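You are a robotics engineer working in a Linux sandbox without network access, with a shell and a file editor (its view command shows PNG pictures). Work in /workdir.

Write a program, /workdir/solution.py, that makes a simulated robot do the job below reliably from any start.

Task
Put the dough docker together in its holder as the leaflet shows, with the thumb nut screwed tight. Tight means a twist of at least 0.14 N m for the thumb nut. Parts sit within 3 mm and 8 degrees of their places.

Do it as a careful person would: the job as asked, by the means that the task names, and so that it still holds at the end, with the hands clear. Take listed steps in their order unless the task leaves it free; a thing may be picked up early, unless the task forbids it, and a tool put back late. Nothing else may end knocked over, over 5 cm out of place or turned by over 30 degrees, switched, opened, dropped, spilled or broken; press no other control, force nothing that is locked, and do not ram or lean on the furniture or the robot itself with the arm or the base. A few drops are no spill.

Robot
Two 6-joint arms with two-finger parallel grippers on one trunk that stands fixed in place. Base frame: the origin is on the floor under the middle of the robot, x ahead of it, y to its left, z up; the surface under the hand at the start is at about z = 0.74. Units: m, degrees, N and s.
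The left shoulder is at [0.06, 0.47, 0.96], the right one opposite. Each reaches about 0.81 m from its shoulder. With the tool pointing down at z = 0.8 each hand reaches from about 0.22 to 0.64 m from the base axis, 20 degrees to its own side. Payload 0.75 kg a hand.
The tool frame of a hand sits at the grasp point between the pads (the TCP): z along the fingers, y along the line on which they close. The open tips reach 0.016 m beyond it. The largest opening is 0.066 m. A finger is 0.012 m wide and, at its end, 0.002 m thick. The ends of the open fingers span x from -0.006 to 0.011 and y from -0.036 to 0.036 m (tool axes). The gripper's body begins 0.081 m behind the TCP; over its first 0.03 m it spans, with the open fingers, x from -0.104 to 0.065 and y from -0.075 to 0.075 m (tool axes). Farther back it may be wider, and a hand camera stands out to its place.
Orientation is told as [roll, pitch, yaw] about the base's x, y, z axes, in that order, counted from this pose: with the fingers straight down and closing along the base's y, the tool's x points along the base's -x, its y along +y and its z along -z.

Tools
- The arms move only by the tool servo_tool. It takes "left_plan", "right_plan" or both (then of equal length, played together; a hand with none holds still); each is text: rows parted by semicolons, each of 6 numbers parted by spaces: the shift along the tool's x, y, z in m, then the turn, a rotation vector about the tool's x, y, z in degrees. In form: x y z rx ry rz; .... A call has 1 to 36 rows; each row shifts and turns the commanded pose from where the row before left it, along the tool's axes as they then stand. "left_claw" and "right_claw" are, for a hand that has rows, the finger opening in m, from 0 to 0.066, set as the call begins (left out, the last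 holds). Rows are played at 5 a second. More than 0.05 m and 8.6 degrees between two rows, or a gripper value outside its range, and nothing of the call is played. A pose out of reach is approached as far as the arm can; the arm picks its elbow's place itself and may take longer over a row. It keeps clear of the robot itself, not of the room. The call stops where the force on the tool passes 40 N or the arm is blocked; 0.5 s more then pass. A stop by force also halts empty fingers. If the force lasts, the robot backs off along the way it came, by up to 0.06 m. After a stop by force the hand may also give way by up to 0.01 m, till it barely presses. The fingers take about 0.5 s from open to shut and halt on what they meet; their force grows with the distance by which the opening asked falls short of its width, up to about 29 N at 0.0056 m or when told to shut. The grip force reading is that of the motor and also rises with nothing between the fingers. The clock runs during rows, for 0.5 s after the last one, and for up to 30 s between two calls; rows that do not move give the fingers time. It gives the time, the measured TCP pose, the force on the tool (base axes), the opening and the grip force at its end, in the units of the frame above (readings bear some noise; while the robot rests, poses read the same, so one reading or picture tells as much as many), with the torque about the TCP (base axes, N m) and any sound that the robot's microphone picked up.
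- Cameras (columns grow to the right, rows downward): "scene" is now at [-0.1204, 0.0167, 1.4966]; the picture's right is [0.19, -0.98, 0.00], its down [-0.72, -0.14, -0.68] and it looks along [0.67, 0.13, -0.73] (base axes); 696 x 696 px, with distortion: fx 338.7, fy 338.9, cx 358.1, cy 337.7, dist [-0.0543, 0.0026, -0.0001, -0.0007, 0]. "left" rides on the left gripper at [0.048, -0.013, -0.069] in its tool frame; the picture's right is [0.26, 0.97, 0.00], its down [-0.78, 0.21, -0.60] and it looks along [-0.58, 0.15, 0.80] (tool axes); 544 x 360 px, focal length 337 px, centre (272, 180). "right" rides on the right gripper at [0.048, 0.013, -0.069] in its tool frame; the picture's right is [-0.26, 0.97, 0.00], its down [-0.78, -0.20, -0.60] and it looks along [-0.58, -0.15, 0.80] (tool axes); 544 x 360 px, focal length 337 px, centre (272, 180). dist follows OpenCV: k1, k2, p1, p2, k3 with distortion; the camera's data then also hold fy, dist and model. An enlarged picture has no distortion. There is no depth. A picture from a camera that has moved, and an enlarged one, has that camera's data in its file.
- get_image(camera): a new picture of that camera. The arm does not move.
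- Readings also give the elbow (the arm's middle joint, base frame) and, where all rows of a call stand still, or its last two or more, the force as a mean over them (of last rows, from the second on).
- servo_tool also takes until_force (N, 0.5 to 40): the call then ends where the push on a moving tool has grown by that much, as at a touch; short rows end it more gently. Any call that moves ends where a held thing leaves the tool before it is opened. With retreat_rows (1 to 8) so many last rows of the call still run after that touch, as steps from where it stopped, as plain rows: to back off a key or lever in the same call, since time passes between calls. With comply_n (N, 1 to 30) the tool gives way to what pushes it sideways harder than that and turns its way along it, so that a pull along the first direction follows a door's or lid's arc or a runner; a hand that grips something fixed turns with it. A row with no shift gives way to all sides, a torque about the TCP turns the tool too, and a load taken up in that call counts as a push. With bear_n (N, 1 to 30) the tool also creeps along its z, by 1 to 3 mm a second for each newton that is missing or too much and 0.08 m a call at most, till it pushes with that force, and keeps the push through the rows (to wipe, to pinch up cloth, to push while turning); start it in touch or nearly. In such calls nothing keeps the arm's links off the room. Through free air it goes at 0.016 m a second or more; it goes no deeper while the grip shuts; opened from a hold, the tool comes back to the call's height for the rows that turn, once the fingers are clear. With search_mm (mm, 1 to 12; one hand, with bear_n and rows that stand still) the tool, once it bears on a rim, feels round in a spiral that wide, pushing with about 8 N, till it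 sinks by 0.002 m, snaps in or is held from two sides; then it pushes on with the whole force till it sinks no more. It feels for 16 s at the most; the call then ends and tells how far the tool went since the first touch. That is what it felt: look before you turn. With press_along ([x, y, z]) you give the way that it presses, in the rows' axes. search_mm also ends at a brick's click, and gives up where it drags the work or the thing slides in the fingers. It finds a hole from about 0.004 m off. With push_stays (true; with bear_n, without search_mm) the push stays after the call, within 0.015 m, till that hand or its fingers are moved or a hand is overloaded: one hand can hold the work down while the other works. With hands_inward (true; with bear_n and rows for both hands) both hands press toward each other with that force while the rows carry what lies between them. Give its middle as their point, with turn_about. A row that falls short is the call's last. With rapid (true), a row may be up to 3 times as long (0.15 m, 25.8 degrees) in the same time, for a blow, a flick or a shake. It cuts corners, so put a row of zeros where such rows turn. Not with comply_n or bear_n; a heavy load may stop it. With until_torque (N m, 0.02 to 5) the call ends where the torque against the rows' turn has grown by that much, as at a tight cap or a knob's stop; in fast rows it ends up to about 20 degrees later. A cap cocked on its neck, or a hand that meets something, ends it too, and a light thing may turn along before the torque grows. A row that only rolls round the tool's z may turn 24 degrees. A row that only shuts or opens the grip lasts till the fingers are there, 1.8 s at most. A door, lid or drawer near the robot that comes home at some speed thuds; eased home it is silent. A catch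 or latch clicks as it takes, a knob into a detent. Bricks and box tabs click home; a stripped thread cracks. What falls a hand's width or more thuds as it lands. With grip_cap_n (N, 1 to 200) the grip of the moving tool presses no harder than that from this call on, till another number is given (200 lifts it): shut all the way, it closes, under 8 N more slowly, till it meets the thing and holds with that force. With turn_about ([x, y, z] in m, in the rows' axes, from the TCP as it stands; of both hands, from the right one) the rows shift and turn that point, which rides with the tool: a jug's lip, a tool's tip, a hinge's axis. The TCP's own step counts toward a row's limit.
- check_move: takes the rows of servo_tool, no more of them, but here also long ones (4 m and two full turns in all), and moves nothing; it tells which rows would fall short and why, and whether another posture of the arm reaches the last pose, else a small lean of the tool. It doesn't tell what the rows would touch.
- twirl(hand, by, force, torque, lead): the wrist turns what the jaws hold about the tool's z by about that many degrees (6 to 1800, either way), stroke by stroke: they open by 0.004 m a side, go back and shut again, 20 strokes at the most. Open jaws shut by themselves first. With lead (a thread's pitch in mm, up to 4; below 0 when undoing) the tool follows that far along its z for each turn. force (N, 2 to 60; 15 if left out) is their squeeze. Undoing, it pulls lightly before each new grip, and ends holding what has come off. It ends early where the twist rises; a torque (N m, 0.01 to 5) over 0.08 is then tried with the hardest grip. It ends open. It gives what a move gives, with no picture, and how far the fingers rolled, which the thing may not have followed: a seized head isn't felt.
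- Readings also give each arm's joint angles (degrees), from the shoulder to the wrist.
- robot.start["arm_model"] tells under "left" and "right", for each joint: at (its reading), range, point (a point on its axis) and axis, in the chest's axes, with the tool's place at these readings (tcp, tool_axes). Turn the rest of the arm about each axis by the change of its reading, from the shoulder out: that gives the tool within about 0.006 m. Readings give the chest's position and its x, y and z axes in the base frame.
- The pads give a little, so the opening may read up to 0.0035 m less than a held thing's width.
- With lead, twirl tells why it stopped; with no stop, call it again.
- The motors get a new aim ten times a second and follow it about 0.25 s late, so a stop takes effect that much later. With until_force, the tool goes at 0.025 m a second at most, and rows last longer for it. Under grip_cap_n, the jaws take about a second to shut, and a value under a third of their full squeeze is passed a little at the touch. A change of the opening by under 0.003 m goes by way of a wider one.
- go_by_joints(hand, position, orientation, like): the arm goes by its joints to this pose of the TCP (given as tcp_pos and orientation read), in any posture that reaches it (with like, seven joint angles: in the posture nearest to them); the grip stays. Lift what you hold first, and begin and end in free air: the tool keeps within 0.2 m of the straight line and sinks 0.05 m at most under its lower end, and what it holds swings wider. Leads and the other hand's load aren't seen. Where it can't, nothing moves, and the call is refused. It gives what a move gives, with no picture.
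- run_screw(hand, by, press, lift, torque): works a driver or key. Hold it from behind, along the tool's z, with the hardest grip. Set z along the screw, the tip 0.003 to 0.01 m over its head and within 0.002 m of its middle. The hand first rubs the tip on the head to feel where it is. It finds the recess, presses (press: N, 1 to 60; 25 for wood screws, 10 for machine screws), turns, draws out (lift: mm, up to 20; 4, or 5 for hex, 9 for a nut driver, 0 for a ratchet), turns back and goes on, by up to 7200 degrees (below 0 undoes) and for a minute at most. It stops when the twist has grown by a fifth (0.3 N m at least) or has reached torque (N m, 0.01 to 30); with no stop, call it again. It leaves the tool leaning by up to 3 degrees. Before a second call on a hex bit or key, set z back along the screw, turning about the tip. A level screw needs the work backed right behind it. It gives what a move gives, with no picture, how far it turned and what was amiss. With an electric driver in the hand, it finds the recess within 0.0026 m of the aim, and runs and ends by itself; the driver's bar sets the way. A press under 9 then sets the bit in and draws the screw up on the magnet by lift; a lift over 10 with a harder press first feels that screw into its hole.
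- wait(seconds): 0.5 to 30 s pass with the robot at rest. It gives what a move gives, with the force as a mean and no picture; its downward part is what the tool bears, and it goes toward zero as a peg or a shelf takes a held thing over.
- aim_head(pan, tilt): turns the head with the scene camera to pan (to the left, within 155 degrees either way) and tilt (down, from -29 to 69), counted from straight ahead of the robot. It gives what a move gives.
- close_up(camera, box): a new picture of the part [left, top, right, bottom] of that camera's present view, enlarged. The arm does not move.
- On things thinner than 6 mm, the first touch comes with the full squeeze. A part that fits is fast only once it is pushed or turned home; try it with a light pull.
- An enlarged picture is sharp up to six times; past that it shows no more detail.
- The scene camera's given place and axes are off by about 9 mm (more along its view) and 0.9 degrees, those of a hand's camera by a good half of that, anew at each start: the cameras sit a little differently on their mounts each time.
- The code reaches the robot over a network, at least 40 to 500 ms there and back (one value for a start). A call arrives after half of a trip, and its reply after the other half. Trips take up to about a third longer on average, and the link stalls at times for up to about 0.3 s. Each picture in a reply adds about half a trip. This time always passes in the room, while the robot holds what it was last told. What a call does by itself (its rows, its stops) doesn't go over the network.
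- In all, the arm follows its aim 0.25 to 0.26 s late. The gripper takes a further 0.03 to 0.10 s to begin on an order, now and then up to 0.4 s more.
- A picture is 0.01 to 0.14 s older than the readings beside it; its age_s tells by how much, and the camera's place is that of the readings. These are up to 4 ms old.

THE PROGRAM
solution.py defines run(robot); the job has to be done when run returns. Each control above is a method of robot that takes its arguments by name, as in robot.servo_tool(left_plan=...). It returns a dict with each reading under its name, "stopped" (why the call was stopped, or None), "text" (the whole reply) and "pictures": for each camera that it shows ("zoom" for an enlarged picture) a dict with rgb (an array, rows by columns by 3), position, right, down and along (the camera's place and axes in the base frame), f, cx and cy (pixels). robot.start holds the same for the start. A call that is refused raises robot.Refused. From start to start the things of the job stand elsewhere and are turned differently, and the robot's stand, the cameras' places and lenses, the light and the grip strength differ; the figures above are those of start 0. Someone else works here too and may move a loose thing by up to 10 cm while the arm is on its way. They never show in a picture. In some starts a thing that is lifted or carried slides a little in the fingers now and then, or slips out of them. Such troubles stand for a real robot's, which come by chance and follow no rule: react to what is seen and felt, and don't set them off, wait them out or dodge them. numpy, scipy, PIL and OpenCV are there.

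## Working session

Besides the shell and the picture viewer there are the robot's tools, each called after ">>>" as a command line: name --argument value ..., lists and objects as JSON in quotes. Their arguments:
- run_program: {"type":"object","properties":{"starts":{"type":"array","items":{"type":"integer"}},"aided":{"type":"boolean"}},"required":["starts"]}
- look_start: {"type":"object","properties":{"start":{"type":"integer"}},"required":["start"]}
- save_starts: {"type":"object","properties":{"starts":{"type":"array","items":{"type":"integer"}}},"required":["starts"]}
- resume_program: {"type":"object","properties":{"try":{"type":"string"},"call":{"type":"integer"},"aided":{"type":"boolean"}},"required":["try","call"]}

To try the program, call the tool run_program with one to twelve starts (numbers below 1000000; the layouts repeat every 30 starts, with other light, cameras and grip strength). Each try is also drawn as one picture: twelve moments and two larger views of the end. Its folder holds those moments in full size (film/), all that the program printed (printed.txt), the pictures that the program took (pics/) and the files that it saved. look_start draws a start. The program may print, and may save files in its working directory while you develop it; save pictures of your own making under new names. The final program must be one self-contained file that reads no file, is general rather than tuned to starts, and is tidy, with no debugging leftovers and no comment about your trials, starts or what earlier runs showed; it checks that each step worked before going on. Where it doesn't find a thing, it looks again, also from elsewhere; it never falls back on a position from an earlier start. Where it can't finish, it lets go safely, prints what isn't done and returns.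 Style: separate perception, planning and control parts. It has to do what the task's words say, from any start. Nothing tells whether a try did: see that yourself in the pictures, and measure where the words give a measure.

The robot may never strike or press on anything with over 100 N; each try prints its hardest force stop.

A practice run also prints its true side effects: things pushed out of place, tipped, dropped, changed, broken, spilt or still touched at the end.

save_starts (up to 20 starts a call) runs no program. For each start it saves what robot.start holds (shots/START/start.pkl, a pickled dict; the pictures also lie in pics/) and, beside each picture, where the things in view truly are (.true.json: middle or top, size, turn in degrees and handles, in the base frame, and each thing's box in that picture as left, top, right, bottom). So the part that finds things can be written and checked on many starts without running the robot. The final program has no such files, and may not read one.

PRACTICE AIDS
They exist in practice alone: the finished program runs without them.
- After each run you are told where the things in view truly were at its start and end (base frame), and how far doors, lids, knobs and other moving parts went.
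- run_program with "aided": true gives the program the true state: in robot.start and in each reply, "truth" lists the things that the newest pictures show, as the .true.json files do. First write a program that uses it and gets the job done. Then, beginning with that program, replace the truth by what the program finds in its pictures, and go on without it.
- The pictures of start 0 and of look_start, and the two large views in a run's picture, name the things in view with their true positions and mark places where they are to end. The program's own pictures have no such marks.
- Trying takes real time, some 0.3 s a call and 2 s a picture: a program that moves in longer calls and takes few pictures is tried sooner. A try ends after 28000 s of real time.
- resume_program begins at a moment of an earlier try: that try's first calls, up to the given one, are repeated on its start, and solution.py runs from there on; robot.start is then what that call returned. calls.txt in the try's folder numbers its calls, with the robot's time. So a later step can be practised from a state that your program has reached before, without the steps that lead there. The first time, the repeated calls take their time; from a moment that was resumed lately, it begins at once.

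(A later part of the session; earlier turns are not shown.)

```bash
cd /workdir && cat dev/src/50_control.py dev/src/52_hand.py
```

```text
# ======================================================================================
# Control: the link to the robot and the motion of one arm
# ======================================================================================

TOUCHING = 7.0


class Trouble(Exception):
    """A step did not work out."""


class Stopped(Trouble):
    """The robot ended a move early."""


class Link:
    """The robot's controls and its latest readings."""

    def __init__(self, robot):
        self.robot = robot
        self.start = self.readings = robot.start

    def order(self, control, **arguments):
        reply = getattr(self.robot, control)(**arguments)
        if "left_tcp_pos" in reply:
            self.readings = reply
        return reply


class Arm:
    """Moves one arm. A joint's friction makes it trail its command, so the command is sent that far ahead."""

    ROW_SHIFT, ROW_TURN, ROWS_A_CALL = 0.045, 8 * DEG, 36
    NOTICEABLE = vec(0.025, 0.025, 0.035, 0.08, 0.06, 0.15) * DEG

    def __init__(self, link, hand):
        self.link, self.hand = link, hand
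        self.kinematics = Kinematics(link.start["arm_model"][hand], vec(*link.start["chest position"]))
        self.command = self.joints
        self.direction, self.travelled = np.zeros(6), np.zeros(6)
        self.friction = vec((0.17, -0.2, 0.25, 0.2, 0.15, 0.2), (-0.17, -0.3, -0.55, -0.2, -0.45, -0.2)) * DEG
        self.command_known = False

    def reading(self, name):
        return self.link.readings[f"{self.hand}_{name}"]

    @property
    def pose(self):
        orientation = Rotation.from_euler("xyz", self.reading("orientation"), degrees=True).as_matrix()
        return Pose(vec(*self.reading("tcp_pos")), orientation @ TOOL_DOWN)

    @property
    def joints(self):
        return self.kinematics.inverse(self.pose)

    @property
    def opening(self):
        return self.reading("width")

    @property
    def push(self):
        """The upward force on the tool."""
        return self.reading("force")[2]

    def lag(self, q, direction):
        """By how much each joint trails its command when it has moved in that direction."""
        reach = norm((self.kinematics.forward(q).p - self.kinematics.shoulder)[:2])
        forward, backward = self.friction[0], self.friction[1] - vec(0, 4.45 * DEG * reach, 0, 0, 0, 0)
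        return (forward + backward + direction * (forward - backward)) / 2

    def learn_friction(self):
        """After a move through free air, trim the lag to what the joints show."""
        surprise = np.clip(self.command - self.joints - self.lag(self.joints, self.direction), -0.4 * DEG, 0.4 * DEG)
        self.friction += 0.2 * surprise * vec(self.direction > 0, self.direction < 0) * (self.travelled > 1.5 * DEG)

    def synchronise(self):
        """Give the arm an absolute command where it stands, so that the command is known."""
        self.command = self.joints + self.lag(self.joints, 0)
        self.direction = np.zeros(6)
        pose = self.kinematics.forward(self.command)
        orientation = Rotation.from_matrix(pose.R @ TOOL_DOWN).as_euler("xyz", degrees=True)
        self.link.order("go_by_joints", hand=self.hand, position=pose.p.tolist(), orientation=orientation.tolist(),
                        like=self.reading("joint angles"))
        self.command_known = True

    def play(self, commands, opening=None, rest=0, **options):
        """Send joint commands, one a row, as steps of the tool."""
        poses = [self.kinematics.forward(self.command)]
        for q in commands:
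            last, pose = poses[-1], self.kinematics.forward(q)
            count = int(max(norm(pose.p - last.p) / self.ROW_SHIFT, norm(rotvec(last.R.T @ pose.R)) / self.ROW_TURN)) + 1
            poses += [last.toward(pose, (k + 1) / count) for k in range(count)]
            self.command = q
        steps = [a.inverse() @ b for a, b in zip(poses, poses[1:])]
        rows = [" ".join(f"{x:.6f}" for x in (*s.p, *rotvec(s.R) / DEG)) for s in steps] + ["0 0 0 0 0 0"] * rest
        if opening is not None:
            options[f"{self.hand}_claw"] = float(np.clip(opening, 0, FULL_OPENING))
        for first in range(0, len(rows), self.ROWS_A_CALL):
            options[f"{self.hand}_plan"] = ";".join(rows[first:first + self.ROWS_A_CALL])
            reply = self.link.order("servo_tool", **options)
            if reply["stopped"] or "out of reach" in reply["text"]:
                note("STOP", reply["stopped"] or reply["text"][:300].replace("\n", "|"), "F", self.reading("force"), "T", self.reading("torque"))  #DEV
                self.command, self.direction = self.joints, np.zeros(6)
                self.command_known = "commanded pose is now the measured one" in reply["text"]
                raise Stopped(f"the {self.hand} arm fell short: {reply['stopped'] or 'out of reach'}")

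    def follow(self, path, **options):
        """Take the joints through the path's angles."""
        if not self.command_known:
            self.synchronise()
        q, commands = self.joints, []
        extra = self.command - q - self.lag(q, self.direction)
        self.travelled = np.zeros(6)
        for target in path:
            moves = np.abs(target - q) > self.NOTICEABLE
            direction = np.where(moves, np.sign(target - q), self.direction)
            onward = direction == self.direction
            self.travelled = self.travelled * onward + moves * np.abs(target - q)
            extra = extra * onward * np.exp(-np.abs(target - q) / (3 * DEG))
            if not commands and len(path) > 1 and not onward.all():
                commands.append(q + self.lag(q, direction) + extra)
            self.direction, q = direction, np.where(moves, target, q)
            commands.append(q + self.lag(q, direction) + extra)
        self.play(commands, **options)

    def go_through(self, waypoints, **options):
        """Travel along straight lines between joint waypoints, about as fast as the rows allow."""
        fine = np.vstack([np.linspace(a, b, 20) for a, b in zip(waypoints, waypoints[1:])])
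        poses = self.kinematics.forward(fine)
        turns = Rotation.from_matrix(poses.R[:-1].swapaxes(1, 2) @ poses.R[1:]).magnitude()
        rows = np.max([np.linalg.norm(np.diff(poses.p, axis=0), axis=1) / 0.036, turns / (7.2 * DEG),
                       np.abs(np.diff(fine, axis=0)).max(1) / (9 * DEG)], 0)
        times = np.r_[0, np.cumsum(rows + 1e-9)]
        ramp = vec(0.15, 0.4, 0.7)
        speeds = np.r_[ramp, np.ones(max(int(times[-1] - 2 * ramp.sum()) + 1, 0)), ramp[::-1]]
        stops = np.cumsum(speeds) / speeds.sum() * times[-1]
        self.follow(np.array([np.interp(stops, times, joint) for joint in fine.T]).T, **options)
        self.learn_friction()

    def go_straight(self, pose, speed=0.1, **options):
        start = self.pose
        length = max(norm(pose.p - start.p), 0.15 * norm(rotvec(start.R.T @ pose.R)))
        shares = eased(int(length / speed * 5) + 1)
        self.follow([self.kinematics.inverse(start.toward(pose, s)) for s in shares], **options)

    def nudge(self, pose, point):
        """Make up a small miss of a point of the tool with the outer joints, which take finer steps."""
        q = self.joints
        here, probes = self.kinematics.forward(q), self.kinematics.forward(q + 1e-4 * np.eye(6)[2:])
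        shifts = (probes.p + probes.R @ point - here.out(point)) / 1e-4
        turns = rotvec(probes.R @ here.R.T) / 1e-4
        lever = 0.01
        miss = np.r_[pose.out(point) - here.out(point), lever * rotvec(pose.R @ here.R.T)]
        self.follow([q + np.r_[0, 0, np.linalg.lstsq(np.c_[shifts, lever * turns].T, miss, rcond=None)[0]]], rest=1)

    def settle(self, pose, tolerance, point=FINGER_END, speed=0.08, tries=3):
        """Go straight to the pose and correct till that point of the tool is within the tolerance; give its miss."""
        self.go_straight(pose, speed, rest=1)
        self.learn_friction()
        for _ in range(tries):
            miss = norm(self.pose.out(point) - pose.out(point))
            note("   miss", mm(self.pose.out(point) - pose.out(point)), "F", self.reading("force"))  #DEV
            if miss < tolerance or self.push > TOUCHING:
                break
            if miss < 4 * MM:
                self.nudge(pose, point)
            else:
                self.go_straight(pose, speed, rest=1)
        return self.pose.out(point) - pose.out(point)

    def grip(self, opening, force=None, rest=4):
        with suppress(Stopped):
            self.play([], opening=opening, rest=rest, **({} if force is None else {"grip_cap_n": force}))


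def eased(count):
    """Shares of a way, row by row, with a gentle start and end."""
    t = np.arange(1, count + 1) / count
    return (t + t * t * (3 - 2 * t)) / 2


# ---- What a hand can do ------------------------------------------------------------------

GRIP_FORCE = 12.0


class Hand:
    """An arm with its camera and its planner. `load` is the part in its fingers, posed in the tool's frame."""

    def __init__(self, link, name, world):
        self.name, self.world = name, world
        self.arm = Arm(link, name)
        self.camera = HandCamera(link, self.arm)
        self.planner = Planner(name, self.arm.kinematics, self.camera.mount)
        self.resting = vec(25 if name == "left" else -25, 0, 92, 0, 80, 0) * DEG
        self.load = self.grasp = None
        self.tip_offset = np.zeros(3)

    def travel_joints(self, goal, opening=None, without=None):
        spheres = hand_spheres(max(self.arm.opening, opening or 0))
        if self.load:
            spheres = np.vstack([spheres, load_spheres(self.load)])
        way = self.planner.route(self.arm.joints, goal, spheres, self.world.solids(without))
        if way is None:
            raise Trouble(f"the {self.name} arm has no clear way")
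        self.arm.go_through(way, opening=opening, rest=1)

    def travel(self, pose, opening=None, without=None):
        self.travel_joints(self.arm.kinematics.inverse(self.planner.within_reach(pose)), opening, without)

    def go(self, pose, speed=0.1, **options):
        self.arm.go_straight(self.planner.within_reach(pose), speed, **options)

    def settle(self, pose, tolerance, point=FINGER_END):
        return self.arm.settle(self.planner.within_reach(pose), tolerance, point)

    def park(self):
        if np.abs(self.arm.joints - self.resting).max() > 5 * DEG:
            self.travel_joints(self.resting, None if self.load else FULL_OPENING)

    def see(self, part, doubt, yaw_known=True):
        """The part as the camera finds it near its supposed pose, or None."""
        seen = self.camera.locate(part.kind, part.pose, doubt, yaw_known)
        return seen and Part(part.kind, Pose(self.camera.trued(seen.p, seen.axis), seen.R))

    def find(self, part):
        """The part as seen from above it. If it lies elsewhere, the world is told where, or that it is gone."""
        seen = self.see(part, 16 * MM, yaw_known=False)
        if seen and norm((seen.pose.p - part.pose.p)[:2]) < 18 * MM:
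            return seen
        self.world.parts.remove(part)
        others = [other for other in distinct(spot_parts(self.camera.whole(), self.world.fixtures())) if other.kind is part.kind]
        self.world.enter(sorted(others, key=lambda other: norm(other.pose.p - part.pose.p)))
        raise Trouble(f"a {part.kind.name} is not where it was")

    def see_closely(self, part):
        seen = self.see(part, 5 * MM) or self.see(part, 12 * MM, yaw_known=False)
        if seen is None:
            raise Trouble(f"the {part.kind.name} can't be made out from close by")
        return seen

    def take(self, part, grasp):
        """Take a part from the table and lift it."""
        kind, rise = part.kind, near_rise(part.kind) * UP
        axes = tool_axes(grasp.heading, grasp.tilt)
        self.planner.failures.append((part.pose.p, grasp.heading))
        self.travel(grasp_pose(kind, part.pose.p, axes).shifted(rise + grasp.back), grasp_opening(kind), part)
        seen = self.find(part)
        upright = seen.pose.axis
        at = grasp_pose(kind, seen.pose.p, levelled(axes, upright))
        try:
            for _ in range(3):
                self.settle(at.shifted(rise), 2.5 * MM)
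                seen = self.see_closely(seen)
                upright = unit(upright + seen.pose.axis)
                at = grasp_pose(kind, seen.pose.p, levelled(axes, upright))
                if self.reach_down(at):
                    break
            else:
                raise Trouble(f"the fingers don't get down to the {kind.name}")
            self.close_on(Part(kind, Pose(seen.pose.p, turn_between(seen.pose.axis, upright) @ seen.pose.R)))
            self.grasp = grasp
            self.world.parts.remove(part)
            self.planner.failures.pop()
        finally:
            self.go(at.shifted(rise), 0.06)
            self.go(at.shifted(rise + grasp.back))

    def reach_down(self, pose):
        """Lower the open fingers to the pose, or till they just touch the table; tell whether they are there."""
        miss = self.settle(pose, 1 * MM)
        if self.arm.push > TOUCHING - 2:
            self.go(pose.shifted((miss[2] + 0.8 * MM) * UP), 0.03, rest=1)
            miss = self.arm.pose.p - pose.p
            note("   eased", mm(miss), self.arm.reading("force"))  #DEV
        return norm(miss[:2]) < 3 * MM and miss[2] < 5.5 * MM

    def close_on(self, part, force=GRIP_FORCE):
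        """Shut the fingers on a part that lies between them."""
        self.arm.grip(0, force, rest=5)
        note("   grip", part.kind.name, mm(self.arm.opening), self.arm.reading("gripper_force"), self.arm.reading("force"))  #DEV
        if not self.holds(part.kind):
            self.arm.grip(grasp_opening(part.kind))
            raise Trouble(f"the fingers have not got the {part.kind.name}")
        held = self.arm.pose.inverse() @ part.pose
        self.load = Part(part.kind, Pose(held.p * vec(1, 0, 1), turn_between(held.axis, unit(held.axis * vec(1, 0, 1))) @ held.R))

    def holds(self, kind):
        return kind.grip_width - 4.5 * MM < self.arm.opening < 2 * kind.radius + 2 * MM

    def check_load(self):
        """See how the part sits in the fingers now."""
        kind, tool = self.load.kind, self.arm.pose
        for doubt in (4 * MM, 12 * MM) if self.holds(kind) else ():
            seen = self.camera.locate(kind, tool @ self.load.pose, doubt, yaw_known=doubt < 5 * MM)
            if seen:
                self.load = Part(kind, tool.inverse() @ seen)
                return
        raise Trouble(f"the {kind.name} has slipped")

    def let_go(self):
        self.arm.grip(min(grasp_opening(self.load.kind) + 4 * MM, FULL_OPENING), rest=3)
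        self.load = None

    def holding(self, foot, axes):
        """The tool's pose, turned about as `axes`, that stands the load on that point and along its axis."""
        axes = turn_between(axes @ self.load.pose.axis, foot.axis) @ axes
        return Pose(foot.p - axes @ self.load.foot, axes)

    def put_down(self, spot, placing):
        """Stand the load on the table."""
        kind = self.load.kind
        at = self.holding(Pose(vec(*spot[:2], TABLE_Z)), tool_axes(placing.heading, placing.tilt))
        rise = near_rise(kind) * UP
        self.travel(at.shifted(rise + placing.back))
        if not self.holds(kind):
            raise Trouble(f"the {kind.name} has slipped")
        self.go(at.shifted(rise))
        for height in np.arange(6, -13, -2.5) * MM:
            self.go(at.shifted(height * UP), 0.03, rest=1)
            note("   lower", mm(height), mm(self.arm.pose.p - at.p), self.arm.reading("force"))  #DEV
            if self.arm.push > TOUCHING - 2 and self.arm.pose.p[2] > at.p[2] + height + MM:
                break
        placed, here = self.arm.pose @ self.load.pose, self.arm.pose
        self.go(here.shifted(1 * MM * UP), 0.03, rest=1)
        self.let_go()
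        self.go(here.shifted(rise), 0.06, rest=1)
        self.note_place(Part(kind, placed), 8 * MM, here.shifted(rise + placing.back))

    def note_place(self, part, doubt, retreat):
        """Tell the world where a part has come to lie, and draw back from it."""
        seen = self.see(part, doubt, yaw_known=False)
        self.go(retreat)
        if seen is None:
            raise Trouble(f"the {part.kind.name} is not where it was left")
        self.world.parts.append(Part(part.kind, Pose(vec(*seen.pose.p[:2], TABLE_Z + part.kind.height / 2), rot_z(seen.pose.yaw))))

    def drag(self, part, drag):
        """Move a part along the table with one fingertip."""
        rise = touch_rise(part.kind) * UP
        self.travel(drag.pose(part).shifted(rise + drag.back), FULL_OPENING, part)
        seen = self.find(part)
        at = drag.pose(seen)
        try:
            self.settle(at.shifted(rise), 1.5 * MM, drag.corner)
            seen = self.see_closely(seen)
            at = drag.pose(seen)
            self.settle(at.shifted(rise / 2), 0.8 * MM, drag.corner)
        except Trouble:
            self.go(at.shifted(rise + drag.back))
            raise
        self.go(at.shifted(-2 * MM * UP), 0.02, rest=1)
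        note("   touch", mm(self.arm.pose.p - at.p), self.arm.reading("force"))  #DEV
        self.world.parts.remove(part)
        try:
            self.go(at.shifted(drag.shift + 0.3 * norm(drag.lead[:2]) * unit(drag.shift) - 2 * MM * UP), 0.03, rest=1)
            note("   dragged", mm(self.arm.pose.p - at.p - drag.shift), self.arm.reading("force"))  #DEV
        finally:
            at = self.arm.pose
            self.go(at.shifted(1.5 * rise), 0.04, rest=1)
        self.note_place(Part(part.kind, seen.pose.shifted(drag.shift)), 16 * MM, at.shifted(HOVER / 2 * UP))

    def sight_axle(self, kind, heading, tilt):
        """Find the axle's tip with the empty hand standing as it will with the part, and check the stack's top."""
        world, axes = self.world, tool_axes(heading, tilt)
        guess = world.tip + self.tip_offset
        self.planner.failures.append((world.tip, heading))
        for attempt in range(3):
            goal = grasp_pose(kind, guess + (kind.height / 2 + 6 * MM) * UP, axes)
            if norm(self.arm.pose.p - goal.p) < 0.03 and np.abs(self.arm.kinematics.inverse(goal) - self.arm.joints).max() < 70 * DEG:
                self.go(goal, opening=FULL_OPENING, rest=1)
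            else:
                self.travel(goal.shifted(15 * MM * UP), FULL_OPENING)
                self.go(goal, rest=1)
            tip = self.camera.locate_tip(guess, 12 * MM if attempt < 2 else 20 * MM, AXLE_TOP - stack_height(world.count))
            if tip and norm(tip.p - guess) < 5 * MM:
                break
            guess = tip.p if tip else guess + 4 * MM * radial(np.array(heading))
        if tip is None:
            raise Trouble("the axle's tip can't be made out")
        tip = self.check_stack(tip)
        place = self.camera.trued(tip.p, tip.axis)
        self.tip_offset = place - world.tip
        self.planner.failures.pop()
        note("   axle", mm(place), dg(tip.axis[:2]), "q", dg(self.arm.joints))  #DEV
        return Pose(place, tip.R)

    def check_stack(self, tip):
        """See that the latest part has gone all the way down; give the tip's pose as refined by that."""
        world = self.world
        refined = self.camera.locate_stack(tip, world.count)
        if refined is None:
            kind = ASSEMBLY[world.count - 1]
            if self.camera.locate_stack(tip, world.count - 1):
                world.count -= 1
            raise Trouble(f"the {kind.name} does not show at its place on the axle")
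        return refined

    def set_on_tip(self, tip, axes, depth):
        """Bring the load over the axle and lower it by that depth; give the pose at which it meets the tip."""
        kind = self.load.kind
        self.travel(self.holding(tip, axes).shifted(25 * MM * UP))
        for attempt in range(4):
            self.check_load()
            if angle_between(axes @ self.load.pose.axis, tip.axis) > 20 * DEG:
                raise Trouble(f"the {kind.name} has turned in the fingers")
            seat = self.holding(tip, axes)
            self.settle(seat.shifted(3 * MM * UP), 0.7 * MM, self.load.foot)
            before = self.arm.push
            self.go(seat.shifted(-depth * UP), 0.025, rest=1)
            short = self.arm.pose.out(self.load.foot)[2] - (tip.p[2] - depth)
            note("   on tip", mm(self.arm.pose.out(self.load.foot) - tip.p), self.arm.reading("force"), before)  #DEV
            if kind is NUT or short < 3 * MM or self.arm.push - before < 5:
                return seat
            self.go(seat.shifted(15 * MM * UP), 0.05, rest=1)
        raise Trouble(f"the {kind.name} does not go on the axle")

    def thread(self, tip, station):
        """Slide the load down the axle and let it go."""
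        world, kind = self.world, self.load.kind
        axes = tool_axes(station.heading, station.tilt)
        if kind is WHEEL:
            axes = rot_z(wrap(world.holder.yaw - Pose(tip.p, axes @ self.load.pose.R).yaw, kind.period)) @ axes
        seat = self.set_on_tip(tip, axes, 8 * MM)
        room = AXLE_TOP - stack_height(world.count) - 3 * MM
        try:
            self.go(seat.shifted(-self.planner.guided_depth(seat.shifted(-self.tip_offset), room, world.fixtures()) * UP), 0.05)
            note("   down", mm(self.arm.pose.p - seat.p), self.arm.reading("force"), mm(self.arm.opening))  #DEV
        finally:
            self.let_go()
            world.count += 1
            self.go(seat.shifted(6 * MM * UP), 0.08)


def levelled(axes, upright):
    """Tool axes that stand to a seen upright direction as the given ones do to the vertical."""
    return turn_between(UP, upright) @ axes
```

```bash
cd /workdir && ls runs | tail -8; cat dev/tr.sh; cat dev/harness.py; cat dev/build.sh; W=190 dev/tr.sh 017_start14 486 700 | head -230
```

```text
015_start8
015_start9
016_start0
016_start11
016_start2
017_start0
017_start14
017_start2
#!/bin/bash
# tr.sh RUN [from to] : compact trace
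f=$(ls -d /workdir/runs/$1* | head -1)/trace.txt
awk -v a=${2:-0} -v b=${3:-99999} '{n=substr($0,2,4)+0; if(n>=a&&n<=b)print}' $f | sed -E "s/array\(//g; s/np.float64\(([^)]*)\)/\1/g; s/\]\)/]/g; s/, +/ /g; s/ +/ /g; s/\[ /[/g; s/ \]/]/g; s/'//g" | cut -c1-${W:-170}


# ---- DEV HARNESS ----
import pickle, glob, os, time as _time
np.set_printoptions(precision=4, suppress=True, linewidth=200)
cv2.setNumThreads(1)
_T = {"n": 0, "t": 0.0, "out": None, "truth": [], "arms": {}, "cmd": {}}
def note(*a):
    f = _T["out"] or open("trace.txt", "a")
    print(f"[{_T['n']:4d} {_T['t']:6.1f}]", *a, file=f, flush=True)
def mm(v): return np.round(np.asarray(v) / MM, 1)
def dg(v): return np.round(np.asarray(v) / DEG, 1)
def show(*a, **k): pass
_arm_init = Arm.__init__
def _registered(self, link, hand):
    _arm_init(self, link, hand); _T["arms"][hand] = self
Arm.__init__ = _registered
def _records(run_dir):
    f = open(run_dir + "/replies.pkl", "rb")
    while True:
        try: yield pickle.load(f)
        except EOFError: return
def _decoded(r):
    return {**r, "pictures": {c: {**p, "rgb": cv2.imdecode(p["rgb"], 1)} for c, p in r["pictures"].items()}}
def _track(name, k, r):
    """Follow the recorded command, so that changed code resumes with the true one."""
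    def pose(p, o): return Pose(vec(*p), Rotation.from_euler("xyz", o, degrees=True).as_matrix() @ TOOL_DOWN)
    for h, arm in _T["arms"].items():
        if name == "go_by_joints" and k["hand"] == h: _T["cmd"][h] = pose(k["position"], k["orientation"])
        elif name == "servo_tool" and h + "_plan" in k and h in _T["cmd"]:
            for row in k[h + "_plan"].split(";"):
                x = np.array(row.split(), float); _T["cmd"][h] = _T["cmd"][h] @ Pose(x[:3], turn(x[3:] * DEG))
            if r["stopped"] or "out of reach" in r["text"]: _T["cmd"][h] = pose(r[h + "_tcp_pos"], r[h + "_orientation"])
        else: continue
        arm.command = arm.kinematics.inverse(_T["cmd"][h])
class Recorder:
    def __init__(s, robot):
        s.robot, s.start, s.Refused = robot, robot.start, robot.Refused
        s.f = open("replies.pkl", "wb"); s.upto = 0
        if RESUME:
            s.old = _records(sorted(glob.glob("/workdir/runs/%s*" % RESUME[0]))[0]); s.upto = RESUME[1]
            s.start = _decoded(next(s.old)[2]); s.old_names = [e[0] for e in _records(sorted(glob.glob("/workdir/runs/%s*" % RESUME[0]))[0])][1:]
        s.keep("start", {}, s.start)
    def keep(s, name, args, r):
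        e = dict(r); e["pictures"] = {c: {**p, "rgb": cv2.imencode(".png", np.asarray(p["rgb"]))[1]} for c, p in r.get("pictures", {}).items()}
        pickle.dump((name, args, e), s.f); s.f.flush()
        if r.get("truth"): _T["truth"] = r["truth"]
    def __getattr__(s, name):
        def call(**k):
            _T["n"] += 1
            if _T["n"] <= s.upto:
                e = next(s.old); assert e[0] == name, ("DIVERGED", _T["n"], e[0], name)
                if isinstance(e[2], str):
                    pickle.dump(e, s.f); raise s.Refused(e[2])
                r, k = _decoded(e[2]), e[1]; _track(name, k, r)
            else:
                try: r = getattr(s.robot, name)(**k)
                except s.Refused as x:
                    pickle.dump((name, k, "refused: %s" % x), s.f); note("REFUSED", name, x); raise
            _T["t"] = r.get("time", _T["t"]); s.keep(name, k, r)
            for l in r["text"].split("\n"):
                if l.startswith("heard"): note(l)
            if name == "close_up" and r.get("truth") and "nut" in _T.get("watch", "nut"):
                for t in r["truth"]:
                    if t["name"] == "thumb nut" and t["centre"][2] > 0.85: note("      true nut", t["centre"], t["yaw"], t["tilt"], {k: v for k, v in t.items() if k not in ("name", "centre", "yaw", "tilt", "size", "box", "foot_top_z")})
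            return r
        return call
_run = run
def run(robot):
    _run(Recorder(robot))

Job.MOST_TROUBLES = 5
#!/bin/bash
# build.sh "[experiment.py ...]" [RUN CALL] : dev build into solution.py
cd /workdir
cat dev/src/*.py $1 dev/harness.py > solution.py
if [ -n "$2" ]; then echo "RESUME = ('$2', $3)" >> solution.py; else echo "RESUME = None" >> solution.py; fi
python3 -m py_compile solution.py
[486 914.4] === part 13 thumb nut [292.4 15.1 750.] left heading 35.0 tilt 0.0 station 5.0 180.0 cost 0.0
[490 927.2] tip 0.82 ([493.9 265.2 935.5] [0.1 -3.7 -1.3] [-0.9 1.]) {cone: 0.47 face: 1.0 flanks: 1.0}
[491 927.2] fit end bush 1.0 ([-0.8 -0.1 -1.9] [-1.6 1.] 0.0) {foot: 1.0 rim: 1.0}
[491 927.2] stack 13 1.9
[491 927.2] axle [493.3 265.3 934.2] [-1. 1.1] q [-25.2 35.8 63.2 0.2 81.1 149.9]
[493 930.5] tip 0.79 ([495. 264.7 934.9] [1.7 -0.6 0.7] [-2.2 1.4]) {cone: 0.47 face: 0.94 flanks: 1.0}
[494 930.5] fit end bush 0.99 ([-0.7 -0.4 -1.6] [-1.9 1.2] -0.0) {foot: 1.0 rim: 0.98}
[494 930.5] stack 13 1.6
[494 930.5] axle [494.6 264.5 933.8] [-1.5 1.4] q [-25.3 36.7 62.7 -0.2 81.1 104.9]
[496 933.8] tip 0.83 ([496.4 265.2 935.2] [1.8 0.8 1.4] [-2.4 1.2]) {cone: 0.5 face: 1.0 flanks: 1.0}
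[497 933.8] fit end bush 1.0 ([-0.4 -0.7 -2.] [-2.1 1.2] 0.0) {foot: 1.0 rim: 1.0}
[497 933.8] stack 13 2.0
[497 933.8] axle [496.2 265. 934.] [-1.9 1.5] q [-25.6 37.3 61.3 0.1 81.4 59.9]
[499 937.4] tip 0.82 ([497.1 265.9 934.4] [0.9 0.9 0.4] [-3.1 1.2]) {cone: 0.69 face: 0.78 flanks: 1.0}
[500 937.4] fit end bush 1.0 ([-0.1 -0.2 -1.5] [-2.7 1.] -0.0) {foot: 1.0 rim: 1.0}
[500 937.4] stack 13 1.5
[500 937.4] axle [496.9 265.9 933.6] [-2.6 1.1] q [-25.3 37.7 60.5 0. 81.8 14.9]
[502 940.7] tip 0.77 ([497. 267.8 934.6] [0.1 1.9 1.] [-1.1 1.2]) {cone: 0.97 face: 0.38 flanks: 1.0}
[503 940.7] fit end bush 1.0 ([0.4 0.2 -1.4] [-2.8 0.6] -0.0) {foot: 1.0 rim: 1.0}
[503 940.7] stack 13 1.4
[503 940.7] axle [497. 267.9 933.9] [-2.7 0.6] q [-24.8 37.7 60.8 -0.2 81.7 -29.7]
[505 946.1] fit thumb nut 1.0 ([-1.8 10.7 -0.9] [-2.3 -1.6] -3.9) {foot: 1.0 rim: 1.0}
[506 947.9] miss [-1.4 -0.7 0.7] F [0.8 -0.9 1.2]
[507 947.9] fit thumb nut 0.88 ([1.8 2.7 0.1] [-3.5 -1.3] -4.0) {foot: 1.0 rim: 0.81}
[508 949.6] miss [-1.8 -0.5 0.2] F [-0.3 -0.8 1.2]
[509 950.7] miss [-1. 0.4 -0.4] F [0.6 -0.5 1.5]
[510 951.8] miss [1. -0.5 -0.4] F [-1.0 1.2 1.7]
[512 955.6] grip thumb nut 28.6 9.8 [-2.4 2.7 3.1]
[516 962.4] true nut [0.497 0.27 0.97] 147.0 2 {}
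[516 962.4] fit thumb nut 0.73 ([2. 0.4 0.4] [-1.9 0.5] 10.8) {foot: 1.0 rim: 0.56}
[517 964.1] miss [-1.7 -0.2 -0.6] F [5.2 -2.0 -0.2]
[518 965.2] miss [-1.2 -0.2 -0.4] F [2.2 -1.4 -0.8]
[519 966.2] miss [1.1 -0.3 0.3] F [4.0 -2.8 -1.1]
[521 969.3] on tip [-0. -0.3 -1.8] [-0.9 0.8 3.7] -0.5
[522 974.7] STOP stopped in row 15 (left hand): the torque grew by the amount asked; the commanded pose is now the measured one F [2.9 0.1 2.6] T [0.03 0.07 -0.04]
[522 974.7] swing -71.7 F [2.9 0.1 2.6] T [0.03 0.07 -0.04] w 28.4 lag [0. 0. 0. 0. 0. 0.]
[523 976.0] === seated
[524 980.1] swing 73.1 F [2.1 -0.8 -1.4] T [-0.03 -0.04 -0.04] w 47.3 lag [-0.1 -1.2 -0.1 0.1 0.1 -0.2]
[525 980.1] true nut [0.497 0.27 0.941] 80.0 1 {}
[525 980.1] fit thumb nut 0.8 ([1.1 -0.4 -0.2] [-5.1 -0.3] -10.5) {foot: 0.81 rim: 0.79}
[525 980.1] nut depth 2.1 slip 5.6
[526 981.4] miss [1. -0.4 9.2] F [-4.6 1.9 -0.6]
[527 982.5] miss [1. -0.5 3.1] F [-4.6 2.4 -1.2]
[528 983.6] miss [1.5 -0.7 0.6] F [1.5 -1.1 1.8]
[530 986.9] grip thumb nut 27.9 19.5 [-0.8 0.9 3.3]
[534 1016.6] swing -181.4 F [-1.7 -0.6 -4.8] T [0.34 0.15 0.04] w 28.2 lag [0.1 0.4 -0.6 -0.1 0.1 0.4]
[537 1027.2] swing 185.7 F [3.8 -2.9 -0.1] T [0.03 0.08 0.0] w 47.1 lag [0.1 -1.2 -0. 0.2 -0.1 -0.2]
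[538 1027.2] true nut [0.498 0.27 0.941] -102.0 1 {}
[538 1027.2] fit thumb nut 0.81 ([1.7 -1. -0.1] [-5.4 0.4] -13.4) {foot: 0.88 rim: 0.77}
[538 1027.2] nut depth 2.7 slip -1.5
[539 1028.6] miss [1.9 -0.4 10.] F [-4.3 2.2 -0.8]
[540 1029.6] miss [0.4 -0.4 3.9] F [0.0 0.3 1.4]
[541 1030.7] miss [1.2 -0.8 -0.] F [0.3 0.3 1.2]
[543 1034.4] grip thumb nut 28.4 19.6 [1.3 -1.0 8.4]
[547 1061.2] swing -185.0 F [3.5 -1.5 -9.2] T [0.24 0.28 0.04] w 28.2 lag [0. -1.7 -0.8 -0.1 0.2 0.8]
[550 1071.9] swing 179.2 F [5.4 -2.0 -0.1] T [0.07 0.08 0.01] w 47.3 lag [-0.1 -1. -0.3 0.1 0.1 -0.2]
[551 1071.9] true nut [0.498 0.27 0.94] 76.0 1 {}
[551 1071.9] fit thumb nut 0.75 ([2.5 -0.4 -0.1] [-4.8 -0.] -14.7) {foot: 0.71 rim: 0.77}
[551 1071.9] nut depth 3.3 slip 3.7
[552 1073.3] miss [-0.1 -0.8 9.2] F [-2.5 2.1 -0.1]
[553 1074.3] miss [0.5 0. 3.5] F [-3.4 1.9 -0.5]
[554 1075.4] miss [0.9 -0.2 -0.9] F [0.9 0.3 2.0]
[555 1077.9] grip thumb nut 27.9 19.3 [-1.1 0.6 3.9]
[559 1105.0] swing -179.4 F [-2.2 1.3 -3.7] T [0.0 -0.1 0.08] w 27.9 lag [-0.1 0.2 -0.6 -0.1 -0. 0.8]
[562 1115.3] swing 183.2 F [4.6 -0.8 -0.8] T [-0.07 -0.03 0.01] w 47.1 lag [0. -1.1 -0.2 -0. 0. -0.]
[563 1115.3] true nut [0.497 0.27 0.939] -102.0 1 {}
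[563 1115.3] fit thumb nut 0.77 ([1.1 -1.2 -0.1] [-5.3 0.7] -13.6) {foot: 0.74 rim: 0.79}
[563 1115.3] nut depth 3.8 slip 0.5
[564 1116.9] miss [-0.6 -1.5 8.5] F [-4.4 1.9 -0.4]
[565 1118.0] miss [-0.1 -1.1 3.2] F [-4.0 2.1 -1.7]
[566 1119.0] miss [1.3 -0.6 0.6] F [0.9 -0.2 2.5]
[568 1122.4] grip thumb nut 28.2 18.9 [-1.7 0.6 3.0]
[572 1149.9] swing -183.5 F [0.4 -0.2 -1.2] T [0.32 0.15 0.05] w 28.2 lag [-0.2 0.3 -0.6 0. -0.2 0.3]
[573 1151.5] TROUBLE the nut does not get tight
[575 1160.7] swing 180.5 F [1.9 -1.1 -1.6] T [-0.04 -0.06 -0.03] w 47.1 lag [0. -1. -0.3 0. 0. -0.2]
[576 1160.7] true nut [0.498 0.27 0.939] 76.0 1 {}
[576 1160.7] fit thumb nut 0.81 ([2. -1.1 -0.6] [-5.2 0.4] -15.4) {foot: 0.89 rim: 0.77}
[576 1160.7] nut depth 4.7 slip 1.7
[577 1162.1] miss [0.7 -0.3 8.8] F [-4.4 2.0 -1.4]
[578 1163.2] miss [0.6 -0.1 2.3] F [-4.5 2.5 0.1]
[579 1164.2] miss [1.2 -0.4 1.5] F [1.2 -0.3 0.8]
[581 1168.3] grip thumb nut 28.6 7.7 [0.4 -1.4 5.1]
[582 1176.2] swing -180.4 F [-1.8 1.8 -1.9] T [0.03 0.12 0.06] w 28.4 lag [-0.2 0.6 -0.7 0. 0. 0.3]
[585 1186.8] swing 181.7 F [1.3 -0.7 -1.5] T [-0.06 -0.1 -0.01] w 47.3 lag [0.1 -0.9 -0.4 0.1 0. -0.1]
[586 1186.8] true nut [0.497 0.27 0.938] -102.0 1 {}
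[586 1186.8] fit thumb nut 0.77 ([1.4 -0.9 -0.] [-5.4 1.3] -13.6) {foot: 0.7 rim: 0.8}
[586 1186.8] nut depth 5.2 slip 2.2
[587 1188.2] miss [-0.1 -0.1 8.] F [-4.4 2.5 -1.3]
[588 1189.2] miss [-0. 0.4 2.8] F [-4.1 2.8 0.0]
[589 1190.3] miss [0.5 -0.7 0.3] F [-0.4 -0.2 1.9]
[590 1193.2] grip thumb nut 28.4 9.6 [-1.6 0.6 2.8]
[591 1203.5] swing -181.5 F [5.8 -4.0 -10.9] T [-0.05 -0.11 0.05] w 28.4 lag [0.1 -1.5 -0.5 -0. 0.3 0.8]
[594 1214.1] swing 182.5 F [2.9 -1.2 -1.2] T [-0.07 -0.06 -0.01] w 47.3 lag [0.1 -1. -0.3 0.1 -0.1 0.]
[595 1214.1] true nut [0.498 0.27 0.937] 79.0 1 {}
[595 1214.1] fit thumb nut 0.76 ([2.6 -1.3 -0.2] [-5.1 0.9] -13.0) {foot: 0.75 rim: 0.77}
[595 1214.1] nut depth 5.9 slip 2.1
[596 1215.5] miss [0.3 -0.1 7.4] F [-4.0 1.2 -1.2]
[597 1216.5] miss [0. -0.2 3.3] F [-4.4 2.0 -0.7]
[598 1217.6] miss [-0.6 0.3 -2.7] F [1.0 -0.6 0.9]
[600 1221.5] grip thumb nut 28.6 9.8 [-0.7 -0.3 4.6]
[601 1229.4] swing -182.3 F [9.0 -3.4 -3.1] T [0.14 0.06 0.05] w 28.4 lag [-0.1 -1.6 -0.3 -0. 0.1 0.4]
[604 1240.0] swing 182.2 F [3.9 -2.6 0.1] T [0.03 -0.05 -0.02] w 47.3 lag [0.1 -1. -0.3 0. 0. 0.1]
[605 1240.0] true nut [0.498 0.27 0.937] -101.0 1 {}
[605 1240.0] fit thumb nut 0.78 ([2.3 -0.9 -0.2] [-5. 0.3] -12.5) {foot: 0.81 rim: 0.77}
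[605 1240.0] nut depth 6.6 slip 2.8
[606 1241.4] miss [0.6 -0.6 7.4] F [-5.7 1.7 -0.8]
[607 1242.4] miss [1. 0.3 3.] F [0.6 -0.1 1.9]
[608 1243.5] miss [-0.4 -0.5 -0.1] F [-0.8 0.6 0.7]
[609 1246.5] grip thumb nut 28.4 9.1 [0.3 0.0 5.6]
[610 1254.8] swing -182.9 F [1.5 0.0 -10.6] T [-0.05 -0.07 0.03] w 28.4 lag [-0.2 -1.7 -0.8 0.1 0. 0.6]
[613 1265.4] swing 182.0 F [2.9 -2.0 -0.7] T [-0.04 -0.05 0.0] w 47.3 lag [0.1 -0.7 -0.5 -0.1 0.1 0.]
[614 1265.4] true nut [0.498 0.269 0.936] 79.0 1 {}
[614 1265.4] fit thumb nut 0.76 ([2.2 -1.3 0.2] [-4.8 2.] -13.1) {foot: 0.71 rim: 0.78}
[614 1265.4] nut depth 7.0 slip 2.3
[615 1266.8] miss [-1.3 -0.2 7.] F [-4.5 1.8 -0.3]
[616 1267.8] miss [-0. 0.2 2.6] F [-3.6 1.9 -0.1]
[617 1268.9] miss [0.1 0.4 -2.1] F [0.4 -0.8 1.6]
[619 1272.8] grip thumb nut 28.2 8.9 [-0.8 -0.3 2.4]
[620 1280.3] swing -181.7 F [10.8 -3.9 -5.1] T [0.2 0.12 0.06] w 28.4 lag [-0. -1.6 -0.6 -0.2 0.5 0.5]
[623 1291.3] swing 182.4 F [3.5 -2.4 -0.5] T [0.0 -0.02 -0.02] w 47.3 lag [0.1 -0.7 -0.5 0.1 0. -0.1]
[624 1291.3] true nut [0.498 0.269 0.936] -103.0 1 {}
[624 1291.3] fit thumb nut 0.67 ([2.3 -1. 0.1] [-3.5 -1.6] -13.3) {foot: 0.5 rim: 0.76}
[624 1291.3] nut depth 7.6 slip 1.4
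[625 1292.7] miss [-1.4 0.7 6.1] F [-4.3 1.4 -0.7]
[626 1293.7] miss [-0.5 -0. 1.3] F [-4.2 2.6 -0.3]
[627 1294.8] miss [0. -1.1 -0.6] F [0.1 0.4 1.6]
[628 1297.8] grip thumb nut 28.6 9.5 [-3.5 1.8 2.9]
[629 1307.7] swing -182.0 F [0.4 1.1 -4.4] T [0.07 -0.05 0.03] w 28.4 lag [-0.2 0.7 -0.7 -0.1 0.2 0.6]
[632 1318.3] swing 182.3 F [0.2 0.0 -1.4] T [-0.06 -0.07 -0.03] w 47.3 lag [0.1 -0.7 -0.4 0.1 -0.1 0.3]
[633 1318.3] true nut [0.498 0.269 0.935] 79.0 1 {}
[633 1318.3] fit thumb nut 0.67 ([2. -1.1 -0.2] [-4. -1.] -12.1) {foot: 0.46 rim: 0.78}
[633 1318.3] nut depth 8.2 slip 3.2
[634 1319.6] miss [-0.3 0.3 5.7] F [-4.3 1.8 -1.5]
[635 1320.7] miss [-0.3 -1.2 1.3] F [-4.6 2.3 -0.5]
[636 1321.8] miss [0.1 -0.5 -1.3] F [-0.2 0.4 2.1]
[638 1325.7] grip thumb nut 28.6 9.2 [0.7 0.2 4.4]
[639 1333.2] swing -182.7 F [6.3 -1.9 -10.6] T [0.03 -0.18 0.01] w 28.4 lag [-0.2 -1.7 -0.9 0. 0.4 0.4]
[642 1343.8] swing 182.9 F [4.1 -2.5 0.7] T [-0.04 -0.03 -0.02] w 47.3 lag [-0. -1. -0.2 0.2 -0.2 -0.]
[643 1343.8] true nut [0.498 0.269 0.934] -102.0 0 {}
[643 1343.8] fit thumb nut 0.73 ([2.8 -1.2 -0.1] [-4.5 0.1] -12.8) {foot: 0.64 rim: 0.77}
[643 1343.8] nut depth 8.8 slip 2.1
[644 1345.1] miss [-0.1 -0.5 4.4] F [-4.0 2.3 -0.7]
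[645 1346.2] miss [-0.5 0.1 1.6] F [-3.8 1.8 -0.4]
[646 1347.3] miss [-0.1 -1. -0.1] F [0.6 -0.3 1.7]
[647 1350.3] grip thumb nut 28.4 8.8 [-1.8 2.0 1.9]
[648 1359.9] swing -183.1 F [-5.8 3.1 -0.7] T [-0.05 0.02 0.07] w 27.5 lag [-0. 0.9 -0.8 0.3 -0.4 0.5]
[651 1370.5] swing 181.6 F [1.8 -0.5 -1.7] T [0.02 0.0 0.0] w 46.6 lag [0.1 -0.8 -0.4 0.1 -0.1 -0.1]
[652 1370.5] true nut [0.503 0.269 0.934] 152.0 1 {}
[652 1370.5] fit thumb nut 0.54 ([3.3 -1.4 4.3] [-1.8 -1.] 22.2) {foot: 0.59 rim: 0.51}
[652 1370.5] nut depth 7.2 slip -6.9
[653 1371.9] miss [-0.6 -0.6 3.7] F [-4.3 1.3 -0.9]
[654 1373.0] miss [-0.3 0.3 -1.6] F [1.4 -0.2 1.9]
[655 1374.0] miss [-0.3 1.4 -1.8] F [-3.9 1.6 -0.9]
[657 1378.1] grip thumb nut 28.4 9.7 [-0.1 1.4 2.8]
[658 1383.1] STOP stopped in row 22 (left hand): the held thing left the tool; the commanded pose is now the measured one F [-0.1 2.7 0.3] T [-0.02 -0.02 0.0]
[658 1383.1] swing -107.6 F [-0.1 2.7 0.3] T [-0.02 -0.02 0.0] w 3.5 lag [0. 0. 0. 0. 0. 0.]
[659 1384.8] === seated
[660 1389.2] swing 82.5 F [4.2 -2.2 0.0] T [0.04 0.08 -0.01] w 47.3 lag [0.1 -1.4 0.2 0.3 -0.2 0.5]
[661 1389.2] true nut [0.499 0.27 0.934] 152.0 0 {}
[661 1389.2] fit thumb nut 0.66 ([3.5 0. -1.3] [-2.3 -0.9] 15.8) {foot: 0.5 rim: 0.74}
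[661 1389.2] nut depth 8.3 slip 11.2
[662 1390.8] miss [2.9 -2.5 3.] F [-4.2 1.2 -0.6]
[663 1391.9] miss [2.7 0.1 1.7] F [-0.9 0.1 -0.2]
[664 1393.0] miss [-0.2 -1.1 -0.6] F [-1.1 -0.1 0.3]
[665 1395.2] grip thumb nut 29.0 19.3 [0.4 0.3 4.5]
[667 1409.8] STOP stopped in row 29 (left hand): the held thing left the tool; the commanded pose is now the measured one F [0.3 0.0 -0.3] T [-0.03 0.0 -0.02]
[667 1409.8] swing -98.7 F [0.3 0.0 -0.3] T [-0.03 0.0 -0.02] w 0.0 lag [0. 0. 0. 0. 0. 0.]
```

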